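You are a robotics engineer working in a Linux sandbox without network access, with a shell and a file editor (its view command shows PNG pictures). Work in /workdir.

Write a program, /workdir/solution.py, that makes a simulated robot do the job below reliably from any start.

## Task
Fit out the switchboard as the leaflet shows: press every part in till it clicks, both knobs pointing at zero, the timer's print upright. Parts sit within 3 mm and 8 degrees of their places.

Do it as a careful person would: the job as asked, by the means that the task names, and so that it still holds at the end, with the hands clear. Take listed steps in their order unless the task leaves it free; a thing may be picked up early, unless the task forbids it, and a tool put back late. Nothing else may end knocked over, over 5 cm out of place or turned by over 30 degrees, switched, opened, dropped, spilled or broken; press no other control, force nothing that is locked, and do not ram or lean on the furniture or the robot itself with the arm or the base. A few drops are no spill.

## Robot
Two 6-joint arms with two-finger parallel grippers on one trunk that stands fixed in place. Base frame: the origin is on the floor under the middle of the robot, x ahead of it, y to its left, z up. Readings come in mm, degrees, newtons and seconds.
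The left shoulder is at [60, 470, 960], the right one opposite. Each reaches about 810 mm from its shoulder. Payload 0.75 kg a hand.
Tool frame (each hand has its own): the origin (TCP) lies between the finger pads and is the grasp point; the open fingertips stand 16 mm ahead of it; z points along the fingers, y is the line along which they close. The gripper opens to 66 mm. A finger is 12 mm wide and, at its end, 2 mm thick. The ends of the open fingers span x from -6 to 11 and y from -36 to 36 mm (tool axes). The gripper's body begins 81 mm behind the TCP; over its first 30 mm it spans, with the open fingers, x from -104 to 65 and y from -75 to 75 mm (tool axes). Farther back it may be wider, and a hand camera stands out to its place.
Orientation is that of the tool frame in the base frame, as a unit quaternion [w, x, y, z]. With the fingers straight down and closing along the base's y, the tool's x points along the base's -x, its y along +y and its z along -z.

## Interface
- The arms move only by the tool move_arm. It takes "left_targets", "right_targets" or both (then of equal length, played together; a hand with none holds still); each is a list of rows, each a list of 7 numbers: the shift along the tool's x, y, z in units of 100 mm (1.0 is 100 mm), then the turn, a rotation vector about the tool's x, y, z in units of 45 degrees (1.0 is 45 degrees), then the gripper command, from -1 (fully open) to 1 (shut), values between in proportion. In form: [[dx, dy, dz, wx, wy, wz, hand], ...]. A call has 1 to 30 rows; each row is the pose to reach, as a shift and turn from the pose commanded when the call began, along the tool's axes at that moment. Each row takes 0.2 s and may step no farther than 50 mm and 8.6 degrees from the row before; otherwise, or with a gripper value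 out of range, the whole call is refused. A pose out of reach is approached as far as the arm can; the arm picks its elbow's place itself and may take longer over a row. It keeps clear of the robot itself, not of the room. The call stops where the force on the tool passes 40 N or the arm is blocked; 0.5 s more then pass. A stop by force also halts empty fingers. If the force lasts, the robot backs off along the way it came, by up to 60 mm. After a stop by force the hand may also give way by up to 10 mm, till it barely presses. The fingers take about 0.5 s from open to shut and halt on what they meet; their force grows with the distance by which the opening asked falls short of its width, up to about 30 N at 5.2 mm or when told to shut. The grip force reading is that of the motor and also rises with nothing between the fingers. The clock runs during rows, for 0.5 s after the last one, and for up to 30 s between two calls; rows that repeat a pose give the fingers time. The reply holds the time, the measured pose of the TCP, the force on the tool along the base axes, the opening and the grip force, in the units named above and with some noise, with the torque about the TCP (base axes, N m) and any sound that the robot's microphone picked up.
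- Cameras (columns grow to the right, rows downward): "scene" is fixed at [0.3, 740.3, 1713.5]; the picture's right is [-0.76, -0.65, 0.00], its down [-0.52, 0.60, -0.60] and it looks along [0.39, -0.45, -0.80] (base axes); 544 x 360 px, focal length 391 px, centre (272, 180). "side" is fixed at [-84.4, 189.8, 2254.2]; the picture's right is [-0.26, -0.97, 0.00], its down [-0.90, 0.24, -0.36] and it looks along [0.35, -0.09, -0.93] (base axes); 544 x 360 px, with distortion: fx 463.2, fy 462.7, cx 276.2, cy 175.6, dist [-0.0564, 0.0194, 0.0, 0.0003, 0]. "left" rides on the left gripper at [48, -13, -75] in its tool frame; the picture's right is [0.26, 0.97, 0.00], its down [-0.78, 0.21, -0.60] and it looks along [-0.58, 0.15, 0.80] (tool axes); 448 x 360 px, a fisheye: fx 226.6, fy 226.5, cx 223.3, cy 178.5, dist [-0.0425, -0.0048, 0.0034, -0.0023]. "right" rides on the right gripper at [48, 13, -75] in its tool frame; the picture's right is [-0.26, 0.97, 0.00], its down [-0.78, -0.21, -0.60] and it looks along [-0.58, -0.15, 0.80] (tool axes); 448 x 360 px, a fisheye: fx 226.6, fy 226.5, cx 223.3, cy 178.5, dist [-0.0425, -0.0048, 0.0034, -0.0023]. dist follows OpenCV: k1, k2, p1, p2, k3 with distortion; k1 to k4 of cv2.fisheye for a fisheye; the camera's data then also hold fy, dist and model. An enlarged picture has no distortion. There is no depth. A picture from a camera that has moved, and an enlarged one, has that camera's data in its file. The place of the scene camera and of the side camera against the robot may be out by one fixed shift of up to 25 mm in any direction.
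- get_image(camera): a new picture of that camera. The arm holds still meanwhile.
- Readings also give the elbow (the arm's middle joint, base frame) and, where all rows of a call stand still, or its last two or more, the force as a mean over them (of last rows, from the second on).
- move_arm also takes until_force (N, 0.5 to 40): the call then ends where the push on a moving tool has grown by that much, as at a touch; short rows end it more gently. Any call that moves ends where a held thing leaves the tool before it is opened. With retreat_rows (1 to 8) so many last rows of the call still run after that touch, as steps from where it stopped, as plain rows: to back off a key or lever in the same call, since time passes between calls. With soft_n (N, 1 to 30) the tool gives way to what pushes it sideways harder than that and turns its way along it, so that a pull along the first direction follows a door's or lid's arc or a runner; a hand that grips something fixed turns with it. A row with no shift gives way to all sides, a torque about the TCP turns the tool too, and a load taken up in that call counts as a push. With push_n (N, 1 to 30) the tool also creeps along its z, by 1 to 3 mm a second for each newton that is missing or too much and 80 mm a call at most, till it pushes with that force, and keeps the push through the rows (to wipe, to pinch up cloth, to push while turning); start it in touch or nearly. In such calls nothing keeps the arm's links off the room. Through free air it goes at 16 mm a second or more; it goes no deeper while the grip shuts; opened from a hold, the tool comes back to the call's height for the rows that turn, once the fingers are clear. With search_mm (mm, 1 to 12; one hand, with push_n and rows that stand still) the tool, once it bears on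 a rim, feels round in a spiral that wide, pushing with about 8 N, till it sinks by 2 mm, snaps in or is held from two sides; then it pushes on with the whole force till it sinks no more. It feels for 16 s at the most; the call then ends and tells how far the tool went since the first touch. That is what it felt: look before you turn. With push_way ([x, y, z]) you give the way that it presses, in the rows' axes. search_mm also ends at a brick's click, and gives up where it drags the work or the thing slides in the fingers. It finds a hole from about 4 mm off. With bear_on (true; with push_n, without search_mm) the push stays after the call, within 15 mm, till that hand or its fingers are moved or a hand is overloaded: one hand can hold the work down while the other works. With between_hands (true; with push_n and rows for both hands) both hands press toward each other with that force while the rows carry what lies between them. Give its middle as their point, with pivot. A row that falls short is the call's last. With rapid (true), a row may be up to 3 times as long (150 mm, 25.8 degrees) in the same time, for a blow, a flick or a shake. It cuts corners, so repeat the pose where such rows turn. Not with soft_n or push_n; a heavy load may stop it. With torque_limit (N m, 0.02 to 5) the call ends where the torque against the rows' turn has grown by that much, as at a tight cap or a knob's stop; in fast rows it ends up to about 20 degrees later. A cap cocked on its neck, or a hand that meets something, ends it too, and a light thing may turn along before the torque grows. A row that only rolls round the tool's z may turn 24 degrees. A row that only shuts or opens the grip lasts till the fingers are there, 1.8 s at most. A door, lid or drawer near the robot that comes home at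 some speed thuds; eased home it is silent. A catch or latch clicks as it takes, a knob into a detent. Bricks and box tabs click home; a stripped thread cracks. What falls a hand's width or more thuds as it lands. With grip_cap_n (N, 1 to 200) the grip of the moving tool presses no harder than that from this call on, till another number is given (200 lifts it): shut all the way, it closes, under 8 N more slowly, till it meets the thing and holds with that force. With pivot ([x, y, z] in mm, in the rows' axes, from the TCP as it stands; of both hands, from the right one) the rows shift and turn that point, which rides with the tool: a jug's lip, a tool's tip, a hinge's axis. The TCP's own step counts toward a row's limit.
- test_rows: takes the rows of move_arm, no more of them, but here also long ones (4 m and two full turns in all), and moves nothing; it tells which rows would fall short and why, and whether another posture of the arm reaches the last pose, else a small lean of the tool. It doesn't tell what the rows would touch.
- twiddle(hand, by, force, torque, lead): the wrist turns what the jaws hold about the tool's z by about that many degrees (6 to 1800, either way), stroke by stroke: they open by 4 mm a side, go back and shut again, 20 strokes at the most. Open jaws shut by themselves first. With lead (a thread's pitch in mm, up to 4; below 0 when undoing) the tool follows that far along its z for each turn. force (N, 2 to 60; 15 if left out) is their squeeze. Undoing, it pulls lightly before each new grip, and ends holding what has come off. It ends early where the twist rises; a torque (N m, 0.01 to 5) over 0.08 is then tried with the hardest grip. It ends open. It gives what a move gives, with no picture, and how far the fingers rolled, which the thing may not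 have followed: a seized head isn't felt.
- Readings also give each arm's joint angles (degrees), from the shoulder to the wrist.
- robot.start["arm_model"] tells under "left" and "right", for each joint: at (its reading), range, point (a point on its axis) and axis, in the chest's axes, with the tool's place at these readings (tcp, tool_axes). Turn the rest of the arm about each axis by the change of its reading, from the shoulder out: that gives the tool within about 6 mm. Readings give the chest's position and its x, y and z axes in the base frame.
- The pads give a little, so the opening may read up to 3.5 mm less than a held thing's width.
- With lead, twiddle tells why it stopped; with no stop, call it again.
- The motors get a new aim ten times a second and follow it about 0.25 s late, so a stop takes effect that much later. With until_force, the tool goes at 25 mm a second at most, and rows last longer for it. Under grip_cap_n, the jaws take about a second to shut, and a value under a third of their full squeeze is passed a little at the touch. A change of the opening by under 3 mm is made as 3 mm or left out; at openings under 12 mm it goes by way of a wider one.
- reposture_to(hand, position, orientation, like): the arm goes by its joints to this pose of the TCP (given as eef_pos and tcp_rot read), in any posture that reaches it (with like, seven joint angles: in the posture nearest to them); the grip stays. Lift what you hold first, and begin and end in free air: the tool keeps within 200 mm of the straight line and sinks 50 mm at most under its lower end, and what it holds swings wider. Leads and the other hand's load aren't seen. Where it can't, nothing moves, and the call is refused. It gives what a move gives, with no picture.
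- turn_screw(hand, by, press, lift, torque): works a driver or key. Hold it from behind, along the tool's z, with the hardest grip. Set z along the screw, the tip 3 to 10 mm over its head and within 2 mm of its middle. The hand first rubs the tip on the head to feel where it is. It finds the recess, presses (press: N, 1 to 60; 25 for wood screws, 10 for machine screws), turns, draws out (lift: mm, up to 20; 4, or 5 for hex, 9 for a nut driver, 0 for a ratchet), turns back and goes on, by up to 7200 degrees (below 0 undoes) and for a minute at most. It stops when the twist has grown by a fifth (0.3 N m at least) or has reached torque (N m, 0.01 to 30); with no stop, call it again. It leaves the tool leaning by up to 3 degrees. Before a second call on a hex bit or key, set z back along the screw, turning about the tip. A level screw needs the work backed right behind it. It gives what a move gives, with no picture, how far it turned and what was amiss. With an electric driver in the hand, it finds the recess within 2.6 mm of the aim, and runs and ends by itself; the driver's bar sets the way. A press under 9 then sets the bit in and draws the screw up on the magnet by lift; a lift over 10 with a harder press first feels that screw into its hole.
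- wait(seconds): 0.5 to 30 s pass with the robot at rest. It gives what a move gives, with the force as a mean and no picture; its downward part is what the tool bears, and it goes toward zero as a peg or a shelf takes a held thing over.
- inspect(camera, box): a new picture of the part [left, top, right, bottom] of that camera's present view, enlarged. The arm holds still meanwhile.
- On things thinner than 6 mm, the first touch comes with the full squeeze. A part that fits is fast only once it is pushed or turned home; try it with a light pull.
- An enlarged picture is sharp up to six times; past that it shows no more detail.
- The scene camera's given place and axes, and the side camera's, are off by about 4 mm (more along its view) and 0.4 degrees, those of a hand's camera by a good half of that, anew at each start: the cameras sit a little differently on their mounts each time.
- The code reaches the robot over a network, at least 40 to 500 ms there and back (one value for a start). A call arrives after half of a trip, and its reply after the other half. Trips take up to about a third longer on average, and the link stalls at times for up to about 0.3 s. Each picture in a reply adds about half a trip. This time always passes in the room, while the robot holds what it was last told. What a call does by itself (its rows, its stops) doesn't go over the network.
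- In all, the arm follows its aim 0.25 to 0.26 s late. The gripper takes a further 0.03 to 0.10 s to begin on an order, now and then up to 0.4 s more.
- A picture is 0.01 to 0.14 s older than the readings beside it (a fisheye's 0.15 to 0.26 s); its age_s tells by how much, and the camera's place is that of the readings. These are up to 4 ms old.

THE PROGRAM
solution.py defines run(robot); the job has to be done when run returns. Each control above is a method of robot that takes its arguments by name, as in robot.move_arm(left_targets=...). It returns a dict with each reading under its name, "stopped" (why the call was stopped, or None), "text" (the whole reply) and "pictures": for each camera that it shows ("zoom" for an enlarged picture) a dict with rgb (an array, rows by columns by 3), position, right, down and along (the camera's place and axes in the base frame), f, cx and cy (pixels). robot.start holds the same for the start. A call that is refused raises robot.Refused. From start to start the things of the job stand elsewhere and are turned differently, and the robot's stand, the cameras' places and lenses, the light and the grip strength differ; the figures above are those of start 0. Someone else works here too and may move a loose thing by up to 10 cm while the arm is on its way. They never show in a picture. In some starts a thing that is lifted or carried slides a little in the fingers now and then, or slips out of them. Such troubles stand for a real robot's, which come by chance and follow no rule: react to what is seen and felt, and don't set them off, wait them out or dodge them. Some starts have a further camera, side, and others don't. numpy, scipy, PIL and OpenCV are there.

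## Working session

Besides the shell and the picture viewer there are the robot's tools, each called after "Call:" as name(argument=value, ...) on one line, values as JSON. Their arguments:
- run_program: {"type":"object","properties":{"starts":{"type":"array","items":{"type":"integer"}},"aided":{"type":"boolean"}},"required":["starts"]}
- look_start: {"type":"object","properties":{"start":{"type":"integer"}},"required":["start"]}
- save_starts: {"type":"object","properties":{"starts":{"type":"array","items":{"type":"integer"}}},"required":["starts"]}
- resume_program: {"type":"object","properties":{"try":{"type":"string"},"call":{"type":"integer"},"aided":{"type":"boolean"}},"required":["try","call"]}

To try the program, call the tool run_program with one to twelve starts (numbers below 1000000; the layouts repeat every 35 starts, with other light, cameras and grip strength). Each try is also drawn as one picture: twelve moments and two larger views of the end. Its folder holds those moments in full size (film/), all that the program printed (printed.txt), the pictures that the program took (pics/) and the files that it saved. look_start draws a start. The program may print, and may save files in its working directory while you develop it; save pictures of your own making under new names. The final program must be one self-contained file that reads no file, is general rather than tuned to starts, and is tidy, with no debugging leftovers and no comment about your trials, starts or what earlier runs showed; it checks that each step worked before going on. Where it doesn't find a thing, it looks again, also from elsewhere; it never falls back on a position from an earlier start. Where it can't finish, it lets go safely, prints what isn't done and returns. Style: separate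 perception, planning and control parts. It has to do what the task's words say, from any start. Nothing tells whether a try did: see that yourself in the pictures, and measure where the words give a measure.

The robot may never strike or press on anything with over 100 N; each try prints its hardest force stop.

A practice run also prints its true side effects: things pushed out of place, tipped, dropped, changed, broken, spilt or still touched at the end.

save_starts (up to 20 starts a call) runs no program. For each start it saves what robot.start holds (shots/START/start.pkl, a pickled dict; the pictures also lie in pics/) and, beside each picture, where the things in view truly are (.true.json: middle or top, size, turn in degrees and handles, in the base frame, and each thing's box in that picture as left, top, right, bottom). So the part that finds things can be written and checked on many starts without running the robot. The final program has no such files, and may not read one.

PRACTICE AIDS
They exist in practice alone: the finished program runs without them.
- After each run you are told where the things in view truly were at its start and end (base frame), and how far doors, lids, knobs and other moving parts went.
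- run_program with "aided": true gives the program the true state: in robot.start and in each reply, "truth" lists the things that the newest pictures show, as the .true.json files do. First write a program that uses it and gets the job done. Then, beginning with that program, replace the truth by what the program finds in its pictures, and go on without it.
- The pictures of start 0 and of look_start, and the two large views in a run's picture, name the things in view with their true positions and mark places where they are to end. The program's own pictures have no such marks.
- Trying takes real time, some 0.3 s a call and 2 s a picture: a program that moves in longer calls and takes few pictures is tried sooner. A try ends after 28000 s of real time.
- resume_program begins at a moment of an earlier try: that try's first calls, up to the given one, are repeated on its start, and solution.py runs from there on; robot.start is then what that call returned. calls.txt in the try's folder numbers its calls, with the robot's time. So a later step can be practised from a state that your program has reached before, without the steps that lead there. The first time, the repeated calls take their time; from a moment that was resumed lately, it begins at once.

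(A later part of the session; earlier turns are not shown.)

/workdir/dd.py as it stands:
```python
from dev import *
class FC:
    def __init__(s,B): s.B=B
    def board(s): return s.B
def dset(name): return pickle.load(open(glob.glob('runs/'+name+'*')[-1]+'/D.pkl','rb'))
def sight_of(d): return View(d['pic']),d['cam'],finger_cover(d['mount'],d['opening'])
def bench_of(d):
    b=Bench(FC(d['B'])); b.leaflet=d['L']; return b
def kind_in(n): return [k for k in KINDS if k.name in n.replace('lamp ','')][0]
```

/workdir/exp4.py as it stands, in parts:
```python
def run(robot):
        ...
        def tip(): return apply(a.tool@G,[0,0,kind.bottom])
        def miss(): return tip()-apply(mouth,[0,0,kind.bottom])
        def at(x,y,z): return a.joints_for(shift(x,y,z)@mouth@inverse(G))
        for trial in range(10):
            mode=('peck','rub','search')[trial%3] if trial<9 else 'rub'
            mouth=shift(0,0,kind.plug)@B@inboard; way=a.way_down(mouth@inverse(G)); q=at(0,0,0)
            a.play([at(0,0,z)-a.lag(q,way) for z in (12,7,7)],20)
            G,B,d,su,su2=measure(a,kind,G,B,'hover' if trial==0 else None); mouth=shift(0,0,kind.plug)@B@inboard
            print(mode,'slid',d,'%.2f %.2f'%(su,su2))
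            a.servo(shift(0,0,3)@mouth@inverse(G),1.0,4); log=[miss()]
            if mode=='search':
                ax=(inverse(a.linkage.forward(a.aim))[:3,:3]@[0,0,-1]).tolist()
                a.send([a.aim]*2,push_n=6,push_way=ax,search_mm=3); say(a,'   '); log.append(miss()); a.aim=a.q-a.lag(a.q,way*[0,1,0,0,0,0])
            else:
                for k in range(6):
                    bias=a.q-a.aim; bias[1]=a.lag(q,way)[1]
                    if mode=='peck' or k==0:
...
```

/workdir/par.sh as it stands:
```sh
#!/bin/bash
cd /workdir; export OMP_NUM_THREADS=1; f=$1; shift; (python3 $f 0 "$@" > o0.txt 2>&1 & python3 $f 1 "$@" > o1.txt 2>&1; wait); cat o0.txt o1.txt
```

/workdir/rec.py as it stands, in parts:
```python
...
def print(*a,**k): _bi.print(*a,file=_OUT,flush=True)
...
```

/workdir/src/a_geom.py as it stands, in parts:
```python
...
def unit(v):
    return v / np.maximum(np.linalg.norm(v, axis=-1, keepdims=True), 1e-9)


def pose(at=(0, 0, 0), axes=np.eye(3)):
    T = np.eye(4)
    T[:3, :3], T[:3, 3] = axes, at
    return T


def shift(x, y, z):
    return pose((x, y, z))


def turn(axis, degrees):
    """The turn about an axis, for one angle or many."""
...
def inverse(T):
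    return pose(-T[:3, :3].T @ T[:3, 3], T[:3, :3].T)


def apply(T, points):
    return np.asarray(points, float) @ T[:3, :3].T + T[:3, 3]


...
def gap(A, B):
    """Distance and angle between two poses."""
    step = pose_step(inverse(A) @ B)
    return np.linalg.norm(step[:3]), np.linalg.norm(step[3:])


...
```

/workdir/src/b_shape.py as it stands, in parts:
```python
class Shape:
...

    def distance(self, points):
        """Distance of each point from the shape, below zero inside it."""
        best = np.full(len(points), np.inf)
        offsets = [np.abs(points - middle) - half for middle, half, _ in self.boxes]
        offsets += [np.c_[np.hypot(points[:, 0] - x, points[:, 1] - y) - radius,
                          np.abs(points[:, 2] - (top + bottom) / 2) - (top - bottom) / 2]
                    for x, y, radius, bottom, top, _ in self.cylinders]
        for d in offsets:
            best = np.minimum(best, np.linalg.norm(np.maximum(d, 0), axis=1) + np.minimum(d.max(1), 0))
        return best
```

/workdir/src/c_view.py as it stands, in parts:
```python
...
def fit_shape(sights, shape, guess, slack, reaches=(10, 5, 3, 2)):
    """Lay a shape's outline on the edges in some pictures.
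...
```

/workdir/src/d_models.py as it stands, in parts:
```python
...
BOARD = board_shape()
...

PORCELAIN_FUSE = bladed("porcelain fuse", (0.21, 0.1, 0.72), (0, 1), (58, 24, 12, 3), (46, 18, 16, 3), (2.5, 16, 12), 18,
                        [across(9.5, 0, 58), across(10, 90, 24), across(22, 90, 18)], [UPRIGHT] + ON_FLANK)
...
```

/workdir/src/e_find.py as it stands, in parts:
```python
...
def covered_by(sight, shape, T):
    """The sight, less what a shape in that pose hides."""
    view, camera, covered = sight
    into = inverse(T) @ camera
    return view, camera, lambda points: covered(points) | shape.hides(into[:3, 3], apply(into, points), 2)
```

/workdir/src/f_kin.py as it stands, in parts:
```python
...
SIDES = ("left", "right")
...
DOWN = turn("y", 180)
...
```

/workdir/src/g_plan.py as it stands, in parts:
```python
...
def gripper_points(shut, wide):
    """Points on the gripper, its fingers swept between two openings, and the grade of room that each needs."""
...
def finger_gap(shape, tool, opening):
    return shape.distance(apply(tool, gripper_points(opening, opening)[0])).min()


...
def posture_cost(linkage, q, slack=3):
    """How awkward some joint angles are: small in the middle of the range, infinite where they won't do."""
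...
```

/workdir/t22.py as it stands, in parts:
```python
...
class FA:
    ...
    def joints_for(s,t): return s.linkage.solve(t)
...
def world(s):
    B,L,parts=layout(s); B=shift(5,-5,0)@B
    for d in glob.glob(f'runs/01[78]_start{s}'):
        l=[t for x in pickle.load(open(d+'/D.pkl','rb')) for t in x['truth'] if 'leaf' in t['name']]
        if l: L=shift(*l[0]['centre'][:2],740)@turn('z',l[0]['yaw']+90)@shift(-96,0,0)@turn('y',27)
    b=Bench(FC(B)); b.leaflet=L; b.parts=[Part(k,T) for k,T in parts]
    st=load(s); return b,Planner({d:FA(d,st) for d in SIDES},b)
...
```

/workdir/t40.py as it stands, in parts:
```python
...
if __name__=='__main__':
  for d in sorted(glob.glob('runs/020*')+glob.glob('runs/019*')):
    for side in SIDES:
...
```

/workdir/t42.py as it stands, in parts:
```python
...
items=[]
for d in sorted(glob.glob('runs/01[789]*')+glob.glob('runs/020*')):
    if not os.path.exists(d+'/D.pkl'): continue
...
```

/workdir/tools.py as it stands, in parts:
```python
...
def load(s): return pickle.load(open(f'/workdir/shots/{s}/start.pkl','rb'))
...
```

View /workdir/v/a.png

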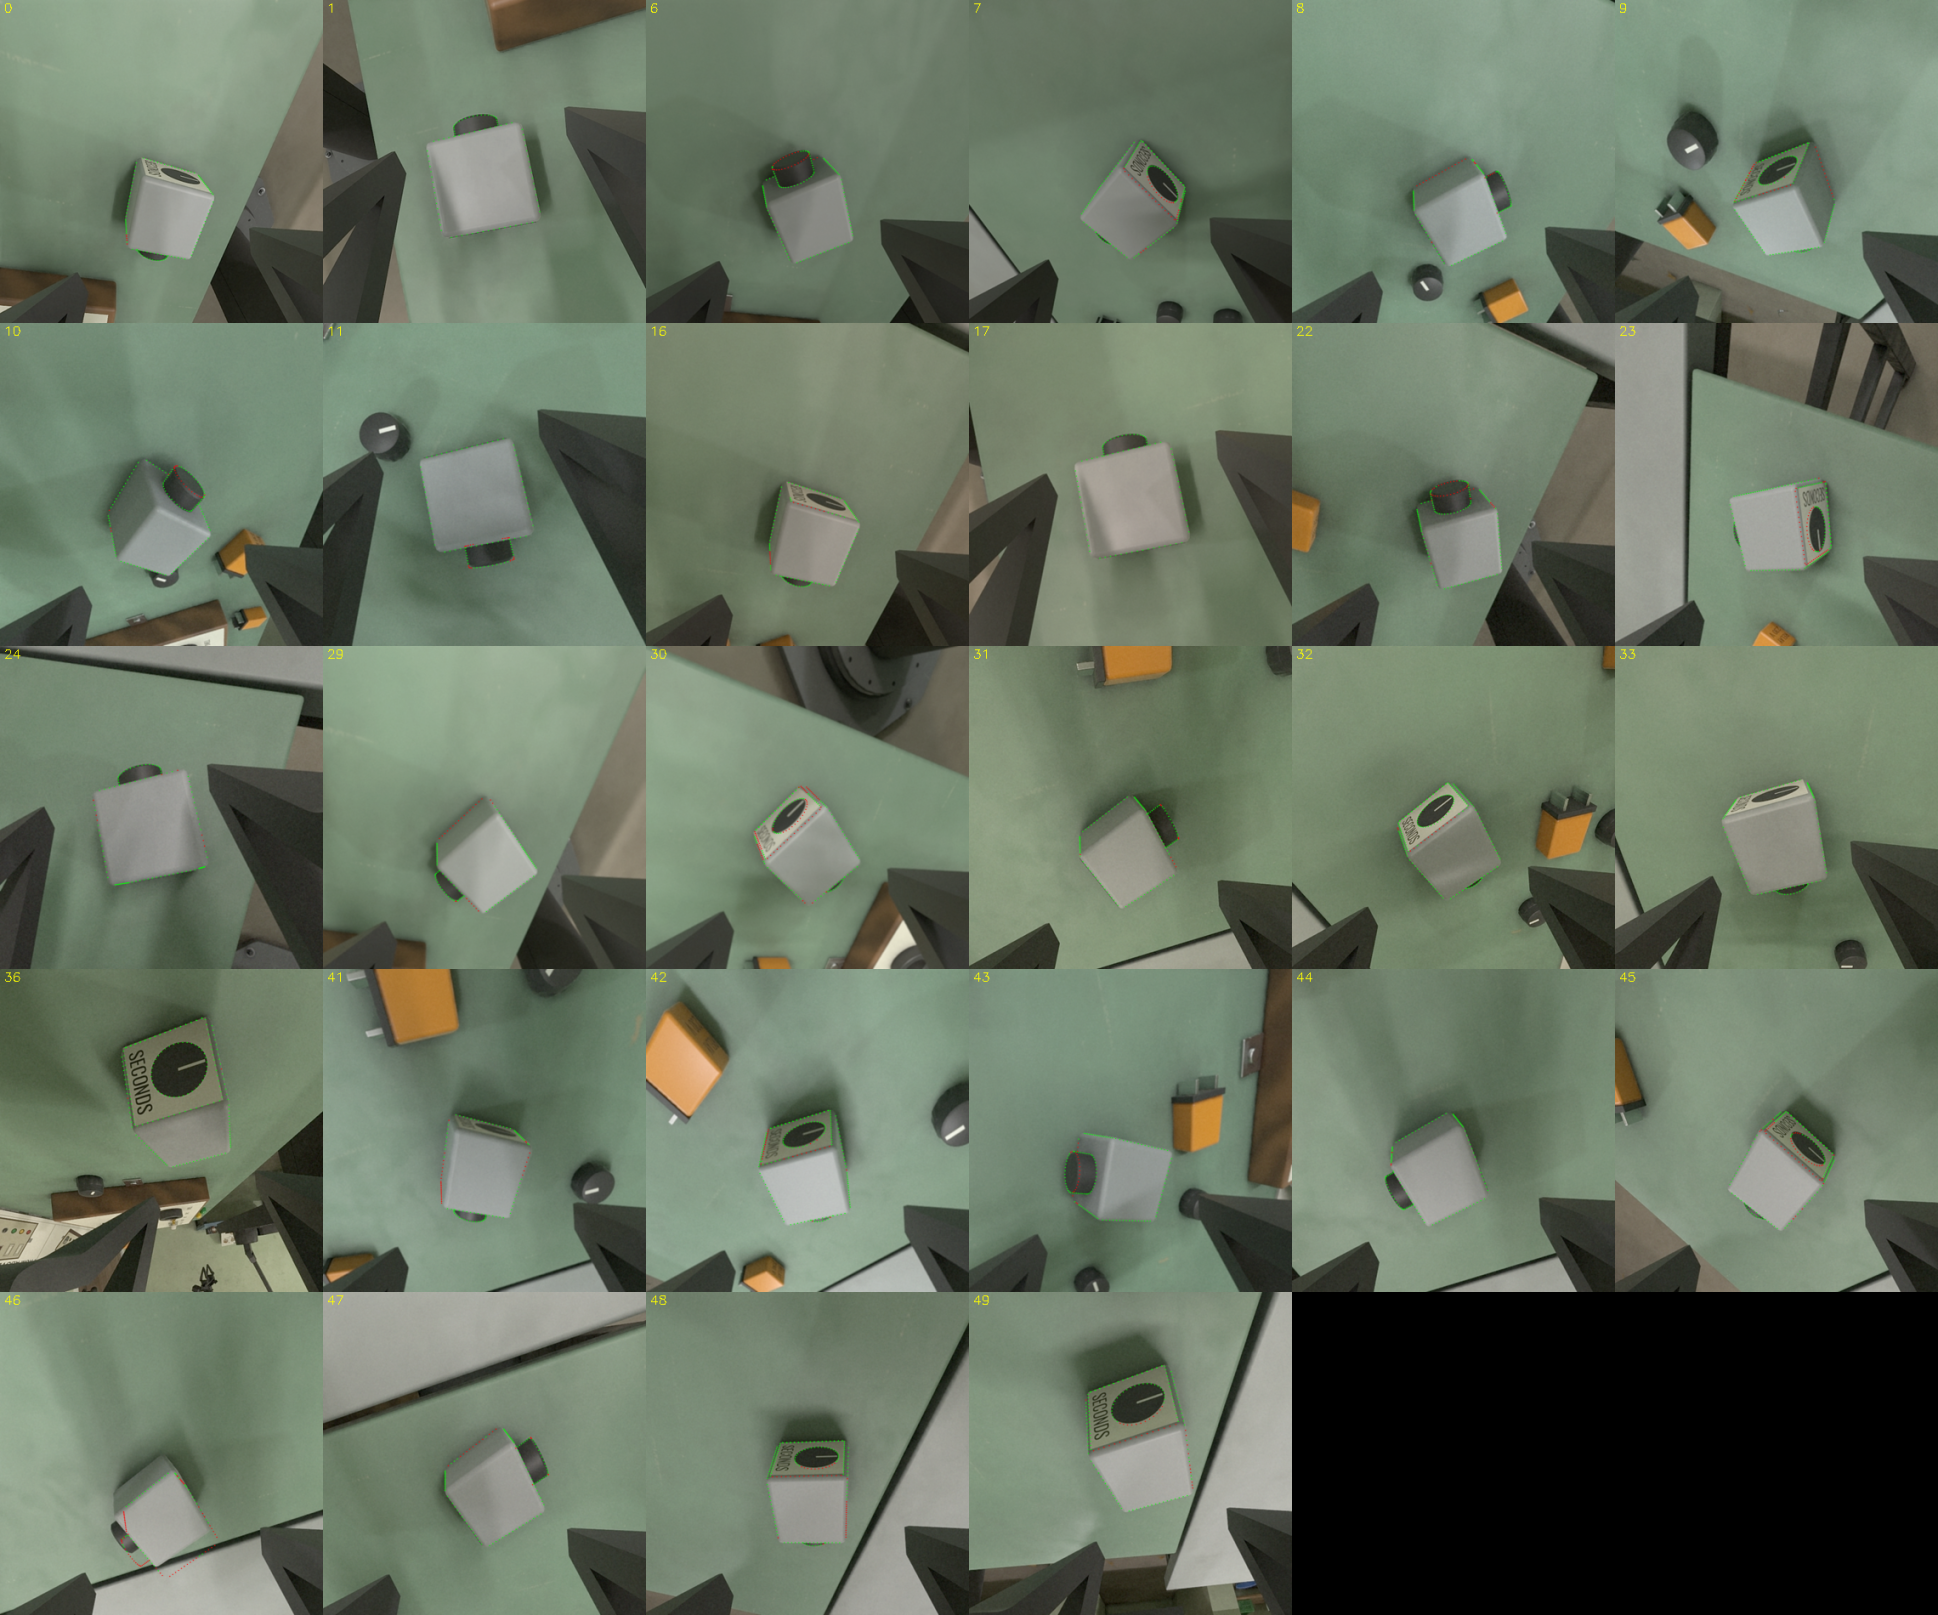

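```bash
cd /workdir && cat > t44.py <<'E'
from dd import *
def tilt(T): return np.degrees(np.arccos(np.clip(T[2,2],-1,1)))
rows=[]
for d in sorted(glob.glob('runs/019*')+glob.glob('runs/020*')):
    D=pickle.load(open(d+'/D.pkl','rb')); kind=None
    seated=[t for x in D for t in x['truth'] if t['name']=='porcelain fuse' and 801<=t['centre'][2]<=803 and t['tilt']<3]
    if not seated: continue
    c=max(seated,key=lambda t:t['centre'][1])['centre']; Bt=shift(c[0]-55,c[1]-135,780)
    for i,x in enumerate(D):
        if x['name'].startswith('pick'):
            t=min(x['truth'],key=lambda t:np.linalg.norm(np.array(t['centre'])-apply(x['T'][0],(0,0,10)))); kind=kind_in(t['name']) if 'leaf' not in t['name'] else None; h0=None; n=0
        if not x['name'].startswith('held') or kind is None: continue
        if h0 is None: h0=x['hold']
        n+=1
        ts=[t for t in x['truth'] if kind.name in t['name'].replace('lamp ','')]
        if not ts or n>3: continue
        T=x['T'][0]; t=min(ts,key=lambda t:np.linalg.norm(t['centre']-apply(T,kind.middle)))
        if t['tilt']>20 or n<3: continue
        s=sight_of(x); g=x['tool']@h0; cl=abs(h0[1,:3])
        A,sa,_=fit_shape([s],kind.shape,g,np.r_[3-1.5*cl,.25+.0*cl],(20,12,8,5,3))
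        A2,sa2,_=fit_shape([s],kind.shape,g,np.r_[3-1.5*cl,.6+.0*cl],(20,12,8,5,3))
        Bs=fit_shape([covered_by(s,kind.shape,T)],BOARD,x['B'],(3,3,3,1,1,1),(8,5,3,2))[0]
        true=apply(inverse(Bt),t['centre'])
        e=[apply(inverse(Bs),apply(X,kind.middle))-true for X in (T,g,A,A2)]
        ti=[tilt(inverse(Bs)@X) for X in (T,g,A,A2)]
        rows.append((kind.name,t['tilt'],ti,e))
        print(d[-2:],x['n'],'%-8s'%kind.name[:8],x['name'][5:],'%.2f %.2f'%(sa,sa2),'true',t['tilt'],np.round(ti,1),'d %.1f'%gap(T,g)[1],*[np.round(v,1) for v in e])
for j,n in enumerate(('now','pick','frozen','.6')):
    print(n,'tilt rms %.2f'%np.sqrt(np.mean([(r[2][j]-r[1])**2 for r in rows])),'pos rms',np.sqrt(np.mean([r[3][j]**2 for r in rows],0)),'mean',np.mean([r[3][j] for r in rows],0))
E
python3 t44.py
```

```text
t0 15 porcelai 0.85 0.84 0.85 true 0 [0.4 0.4 0.3 0.1] d 0.9 [-0.9  0.6 -0.2] [-1.6  0.5 -0.1] [-0.9  0.6 -0.1] [-0.9  0.7 -0.1]
t0 23 porcelai 0.74 0.75 0.75 true 1 [0.2 0.4 0.4 0.3] d 0.2 [ 0.4  0.1 -0. ] [ 1.1 -0.1  0.5] [0.4 0.2 0. ] [0.4 0.2 0. ]
t0 31 small fu 0.88 0.90 0.94 true 0 [1.8 2.1 2.1 1.8] d 0.8 [0.4 0.6 1.8] [0.  1.3 1. ] [0.1 0.7 1.3] [0.1 0.7 1.4]
t0 36 relay    0.89 0.82 0.86 true 1 [0.9 1.1 1.  0.9] d 0.9 [-0.9 -1.3 -1.2] [-1.1 -1.3 -0.4] [-1.1 -1.3 -0.9] [-1.  -1.3 -1. ]
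t0 44 relay    0.91 0.83 0.89 true 0 [0.7 1.6 1.4 1. ] d 1.5 [ 0.  -0.4  0.8] [-0.3 -0.4  1. ] [ 0.2 -0.8  1.9] [ 0.  -0.6  1.3]
t0 49 timer    0.84 0.80 0.81 true 1 [0.8 1.2 1.2 1.1] d 0.7 [ 0.3 -0.5  0.7] [ 0.5 -0.2  1.1] [ 0.4 -0.3  0.6] [ 0.3 -0.4  0.6]
t0 54 red lens 0.90 0.90 0.90 true 1 [0.3 0.6 0.6 0.6] d 0.3 [-0.6  0.4 -0.9] [-0.5 -0.7 -1.5] [-0.6  0.4 -0.8] [-0.6  0.4 -0.8]
t0 59 yellow l 0.88 0.88 0.88 true 0 [0.5 0.5 0.5 0.4] d 0.9 [-0.1 -0.6  1. ] [-0.9 -1.   0.9] [ 0.  -0.6  0.9] [-0.  -0.6  0.9]
t0 64 green le 0.82 0.86 0.86 true 1 [1.  1.6 1.6 1.6] d 1.1 [ 1.3 -0.2 -0.4] [ 0.9 -1.3 -0.7] [ 1.4 -0.2 -0.3] [ 1.4 -0.2 -0.3]
t0 69 knob     0.82 0.76 0.80 true 2 [0.2 0.7 0.6 0.3] d 0.9 [ 0.2  0.4 -1.3] [ 0.3  0.2 -1. ] [ 0.2  0.4 -1.2] [ 0.2  0.3 -1.2]
t0 74 knob     0.61 0.60 0.67 true 1 [1.1 1.3 1.3 1.6] d 1.9 [-0.5 -0.4 -1.3] [-0.4 -0.  -1.5] [-0.5 -0.4 -1.1] [-0.5 -0.5 -1.3]
37 16 porcelai 0.75 0.76 0.76 true 1 [1.1 1.  1.1 1.1] d 0.2 [0.3 0.  0.3] [ 0.7 -0.1 -1.1] [0.3 0.  0.3] [0.3 0.  0.3]
37 24 porcelai 0.71 0.71 0.72 true 2 [0.2 1.6 1.6 1.6] d 1.8 [ 0.2 -0.1  0.1] [ 0.4 -0.3  0. ] [-0.1 -0.1 -0.3] [-0.1 -0.1 -0.2]
37 32 small fu 0.78 0.80 0.80 true 1 [0.5 1.  0.9 0.8] d 0.9 [-0.6  0.4 -1.1] [-0.2  0.3 -1.4] [-0.4  0.4 -0.9] [-0.4  0.3 -0.9]
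37 40 relay    0.75 0.86 0.88 true 0 [1.8 0.9 0.9 1.4] d 1.1 [1.1 0.6 0. ] [ 0.9 -0.  -0. ] [ 0.8  0.6 -0.1] [ 1.   0.6 -0.1]
38 22 porcelai 0.81 0.56 0.56 true 0 [0.5 7.4 7.2 6.8] d 7.9 [0.2 1.1 0.5] [-0.1  1.1  1.6] [0.4 1.9 0.5] [0.4 1.9 0.5]
38 32 porcelai 0.73 0.64 0.71 true 1 [0.4 2.2 1.8 1.1] d 2.4 [0.2 1.2 0. ] [ 0.2 -0.  -0.1] [-0.1  1.   0.1] [-0.1  1.1  0. ]
38 40 small fu 0.88 0.85 0.87 true 2 [2.  2.6 2.5 2.3] d 0.7 [-0.2  1.9 -0.2] [-0.4  2.9 -1.4] [-0.2  1.9 -0.4] [-0.2  1.9 -0.3]
38 45 relay    0.82 0.79 0.81 true 2 [3.5 3.4 3.4 3.3] d 1.0 [-1.5  0.7 -0.7] [-2.   0.2  0.5] [-1.6  0.6 -0.3] [-1.6  0.7 -0.5]
38 54 relay    0.85 0.77 0.81 true 2 [3.  3.6 3.5 3.3] d 1.6 [-1.6  0.5 -0.1] [-2.3  0.5  1.5] [-1.4  0.1  1.2] [-1.6  0.2  0.6]
38 60 relay    0.76 0.74 0.74 true 1 [0.9 1.4 1.2 0.9] d 1.7 [-0.4 -0.2  1. ] [ 0.2 -0.3  0.4] [-0.4 -0.4  1.1] [-0.4 -0.3  1. ]
38 68 relay    0.84 0.82 0.84 true 2 [1.9 2.5 2.4 2.2] d 1.0 [ 0.   1.3 -0.1] [-0.5  1.4  1.4] [0.  1.1 0.4] [0.  1.2 0.2]
38 76 relay    0.76 0.69 0.70 true 3 [3.  4.1 4.1 4.1] d 1.6 [0.2 0.2 0.1] [-0.2  0.2  2.2] [ 0.3 -0.4  1.9] [ 0.3 -0.4  1.8]
38 109 red lens 0.87 0.86 0.87 true 2 [1.9 2.9 2.9 2.9] d 1.8 [ 1.2  0.7 -0.8] [ 1.4  0.1 -1.6] [ 1.2  0.5 -0.8] [ 1.1  0.5 -0.8]
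38 114 yellow l 0.89 0.90 0.91 true 0 [0.2 0.5 0.5 0.5] d 0.5 [-0.4  1.5 -2.7] [ 0.1  1.6 -0.8] [-0.4  1.5 -2.8] [-0.4  1.5 -2.8]
38 119 green le 0.85 0.86 0.87 true 0 [1.4 1.1 1.1 1.1] d 1.4 [ 0.1  1.6 -1.3] [-0.5  1.5 -2.7] [-0.1  1.5 -1.2] [-0.1  1.5 -1.2]
38 124 knob     0.74 0.63 0.71 true 3 [1.6 1.5 1.4 1.2] d 1.9 [ 0.4  0.8 -0.9] [ 1.4  0.6 -0.4] [ 0.6  0.6 -0.6] [ 0.4  0.7 -0.7]
38 129 knob     0.68 0.59 0.65 true 2 [3.1 2.5 2.4 2.3] d 2.7 [-0.   1.1 -0.9] [ 0.   0.5 -1.9] [-0.3  1.1 -0.4] [-0.2  1.  -0.8]
39 16 porcelai 0.69 0.69 0.69 true 1 [0.9 1.5 1.5 1.4] d 1.0 [-0.6  0.8 -0.3] [ 0.4 -0.   1. ] [-0.5  0.8 -0.1] [-0.5  0.8 -0.1]
39 24 porcelai 0.79 0.66 0.71 true 2 [1.1 2.1 2.3 2.7] d 2.9 [0.  0.8 0.3] [ 0.7  0.6 -0.2] [-0.3  1.4  0.1] [-0.3  1.5  0. ]
39 32 porcelai 0.79 0.71 0.72 true 1 [1.6 0.3 0.3 0.5] d 1.5 [ 0.2  1.4 -1.8] [ 0.8  2.2 -0.9] [ 0.2  1.3 -1.8] [ 0.1  1.2 -1.9]
39 37 small fu 0.76 0.53 0.56 true 7 [5.1 3.4 3.4 3.1] d 7.3 [-0.   0.2  2. ] [ 0.2 -0.5 -0.2] [ 2.1  0.4 -0.6] [ 2.   0.4 -0.4]
39 47 relay    0.75 0.75 0.74 true 0 [0.3 1.  1.  0.8] d 0.9 [0.  1.1 0.7] [0.2 1.4 3.1] [0.  1.1 0.7] [0.1 1.1 0.8]
39 55 relay    0.92 0.84 0.88 true 1 [2.  1.2 1.2 1.5] d 1.4 [-0.6  1.2 -0.4] [-0.7  1.3  0.5] [-0.5  1.1  0.5] [-0.6  1.1  0.1]
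39 60 timer    0.83 0.79 0.81 true 4 [3.2 3.4 3.4 3.4] d 1.3 [-0.   0.9 -0.1] [ 0.4  2.  -0.4] [ 0.2  1.  -0.2] [ 0.2  1.  -0.2]
39 65 red lens 0.86 0.85 0.85 true 2 [1.  1.8 1.8 1.8] d 0.8 [-0.2  1.3 -0.9] [-0.2 -0.1 -1.1] [-0.2  1.4 -1.1] [-0.2  1.4 -1.1]
39 70 yellow l 0.83 0.83 0.83 true 1 [0.6 1.5 1.5 1.5] d 0.9 [-0.7 -0.1 -2.2] [-1.5  0.7 -2.5] [-0.7 -0.  -2.1] [-0.7 -0.  -2.1]Traceback (most recent call last):
  File "/workdir/t44.py", line 11, in <module>
    t=min(x['truth'],key=lambda t:np.linalg.norm(np.array(t['centre'])-apply(x['T'][0],(0,0,10)))); kind=kind_in(t['name']) if 'leaf' not in t['name'] else None; h0=None; n=0
ValueError: min() iterable argument is empty
```

```bash
cd /workdir && cp -r src src_bak2 && python3 - <<'E'
import re
p='src/b_shape.py'; s=open(p).read()
old=s[s.index('    def distance(self, points):'):]
new='''    def distance(self, points):
        """Distance of each point from the shape, below zero inside it."""
        def outside(d):
            return np.linalg.norm(np.maximum(d, 0), axis=-1) + np.minimum(d.max(-1), 0)

        distances = [outside(np.abs(points - middle) - half + r) - r for middle, half, r in self.boxes]
        for x, y, radius, bottom, top, r in self.cylinders:
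            out, z = np.hypot(points[..., 0] - x, points[..., 1] - y) - radius, points[..., 2]
            distances.append(np.maximum(outside(np.stack([out + r, z - top + r], -1)) - r, bottom - z))
        return np.min(distances, axis=0)
'''
s=s.replace(old,new); open(p,'w').write(s)
E
cat > t45.py <<'E'
from t22 import *
cases=[(1,'knob',(185,-158)),(7,'yellow',(143,167)),(8,'yellow',(144,-25)),(13,'red',(153,71)),(15,'porc',(140,207)),(18,'porc',(150,152)),(19,'knob',(158,-126)),(20,'relay',(147,62)),(21,'green',(155,12)),(26,'relay',(172,-86)),(27,'relay',(163,-127)),(32,'relay',(132,-80))]
def pinches(part):
    kind=part.kind; out=[]
    for hold,width in kind.holds:
        H=part.at@hold
        if abs(H[2,1])>.3: continue
        y=H[:3,1]; x=unit(np.cross(y,(0,0,1))); F=pose(H[:3,3],np.array([x,y,np.cross(x,y)]).T)
        for dx in (-8,-4,0,4,8):
            for up in np.arange(20,-1,-1):
                C=F@shift(dx,0,up)
                probe=[(a,s*(width/2-.8),b) for s in(-1,1) for a,b in((0,2.5),(2.5,0),(-2.5,0))]
                if kind.shape.distance(apply(inverse(part.at)@C,probe)).max()<0: out.append((C,width)); break
    return out
for s,n,rel in cases[int(sys.argv[1])::2]:
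    b,P=world(s); p=min([p for p in b.parts if n in p.kind.name],key=lambda p:np.linalg.norm(apply(inverse(b.board),p.middle)[:2]-rel))
    t0=time.time(); res=[]
    for C,width in pinches(p):
        par=np.array(list(itertools.product((0,) if p.kind.round else range(-30,31,10),(-12,0,12),range(-60,61,5),(0,180),(0,5))))
        tl=C@turn('z',par[:,0])@turn('x',par[:,1])@turn('y',par[:,2])@DOWN@turn('z',par[:,3])@shift(-2.5,0,3.5-16)
        sg=np.sign(tl[:,2,0]); tl[:,:3,3]+=tl[:,:3,0]*(sg*par[:,4]/2)[:,None]
        for side in SIDES:
            a=P.arms[side]; ok=np.isfinite(posture_cost(a.linkage,a.joints_for(tl),slack=2))
            for T,pp in zip(tl[ok],par[ok]):
                for w in range(int(width)+8,67,4):
                    if finger_gap(p.kind.shape,inverse(p.at)@T,w)>3.5: break
                else: continue
                X=apply(T,gripper_points(round(w),round(w))[0]); d=min(BOARD.distance(apply(inverse(b.board),X)).min(),X[:,2].min()-740+3)
                res.append((round(float(d),1),side[0],width,w,*pp.tolist()))
    print(s,n,rel,len(res),'%.0fs'%(time.time()-t0))
    for name,f in (('all',lambda r:1),('notilt',lambda r:r[5]==0),('notilt tw<=20',lambda r:r[5]==0 and abs(r[4])<=20),('plain',lambda r:r[5]==0 and abs(r[4])<=20 and r[8]==0)): print('    ',name,max(filter(f,res),default=None),flush=True)
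E
./par.sh t45.py
```

```text
1 knob (185, -158) 0 0s
     all None
     notilt None
     notilt tw<=20 None
     plain None
8 yellow (144, -25) 567 1s
     all (7.5, 'r', 23, 35, 0, -12, 20, 0, 5)
     notilt (4.4, 'r', 23, 31, 0, 0, 25, 0, 5)
     notilt tw<=20 (4.4, 'r', 23, 31, 0, 0, 25, 0, 5)
     plain (3.1, 'r', 23, 31, 0, 0, 25, 180, 0)
15 porc (140, 207) 85 0s
     all (10.2, 'l', 28, 52, 30, 12, -50, 0, 5)
     notilt (5.1, 'l', 58, 66, -30, 0, 50, 180, 5)
     notilt tw<=20 (1.2, 'l', 58, 66, -20, 0, 60, 180, 5)
     plain (0.8, 'l', 58, 66, -20, 0, 60, 180, 0)
19 knob (158, -126) 0 0s
     all None
     notilt None
     notilt tw<=20 None
     plain None
21 green (155, 12) 360 1s
     all (6.4, 'l', 23, 35, 0, -12, -25, 180, 0)
     notilt (3.6, 'l', 23, 31, 0, 0, -30, 180, 5)
     notilt tw<=20 (3.6, 'l', 23, 31, 0, 0, -30, 180, 5)
     plain (1.2, 'l', 23, 31, 0, 0, -30, 180, 0)
27 relay (163, -127) 1912 5s
     all (13.3, 'r', 29, 45, 20, -12, 30, 180, 5)
     notilt (9.9, 'r', 29, 49, 30, 0, 30, 0, 0)
     notilt tw<=20 (9.1, 'r', 29, 45, 20, 0, 35, 180, 5)
     plain (7.7, 'r', 29, 49, 20, 0, 35, 180, 0)
7 yellow (143, 167) 284 1s
     all (1.9, 'l', 23, 35, 0, -12, -55, 0, 0)
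     notilt (0.4, 'l', 23, 31, 0, 0, -40, 180, 5)
     notilt tw<=20 (0.4, 'l', 23, 31, 0, 0, -40, 180, 5)
     plain (0.4, 'l', 23, 31, 0, 0, -55, 0, 0)
13 red (153, 71) 506 1s
     all (9.1, 'r', 23, 31, 0, 0, 25, 0, 5)
     notilt (9.1, 'r', 23, 31, 0, 0, 25, 0, 5)
     notilt tw<=20 (9.1, 'r', 23, 31, 0, 0, 25, 0, 5)
     plain (6.7, 'r', 23, 31, 0, 0, 25, 0, 0)
18 porc (150, 152) 1492 7s
     all (11.5, 'l', 28, 64, 20, 0, -30, 180, 5)
     notilt (11.5, 'l', 28, 64, 20, 0, -30, 180, 5)
     notilt tw<=20 (11.5, 'l', 28, 64, 20, 0, -30, 180, 5)
     plain (9.1, 'l', 28, 64, 20, 0, -30, 180, 0)
20 relay (147, 62) 3468 7s
     all (3.6, 'l', 29, 49, 30, -12, -30, 180, 5)
     notilt (-2.7, 'l', 29, 41, 10, 0, -35, 180, 5)
     notilt tw<=20 (-2.7, 'l', 29, 41, 10, 0, -35, 180, 5)
     plain (-3.0, 'l', 29, 41, 10, 0, -35, 180, 0)
26 relay (172, -86) 1615 3s
     all (12.9, 'r', 29, 49, -30, 12, -40, 180, 5)
     notilt (6.4, 'r', 29, 53, -30, 0, -35, 180, 5)
     notilt tw<=20 (6.2, 'r', 29, 45, -20, 0, -40, 180, 5)
     plain (6.0, 'r', 29, 45, -20, 0, -35, 180, 0)
32 relay (132, -80) 8403 21s
     all (9.1, 'l', 36.0, 64, 10, 12, 20, 180, 5)
     notilt (1.1, 'l', 36.0, 64, 20, 0, 30, 180, 5)
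     notilt tw<=20 (1.1, 'l', 36.0, 64, 20, 0, 30, 180, 5)
     plain (-1.0, 'l', 36.0, 64, 10, 0, 30, 180, 0)
```

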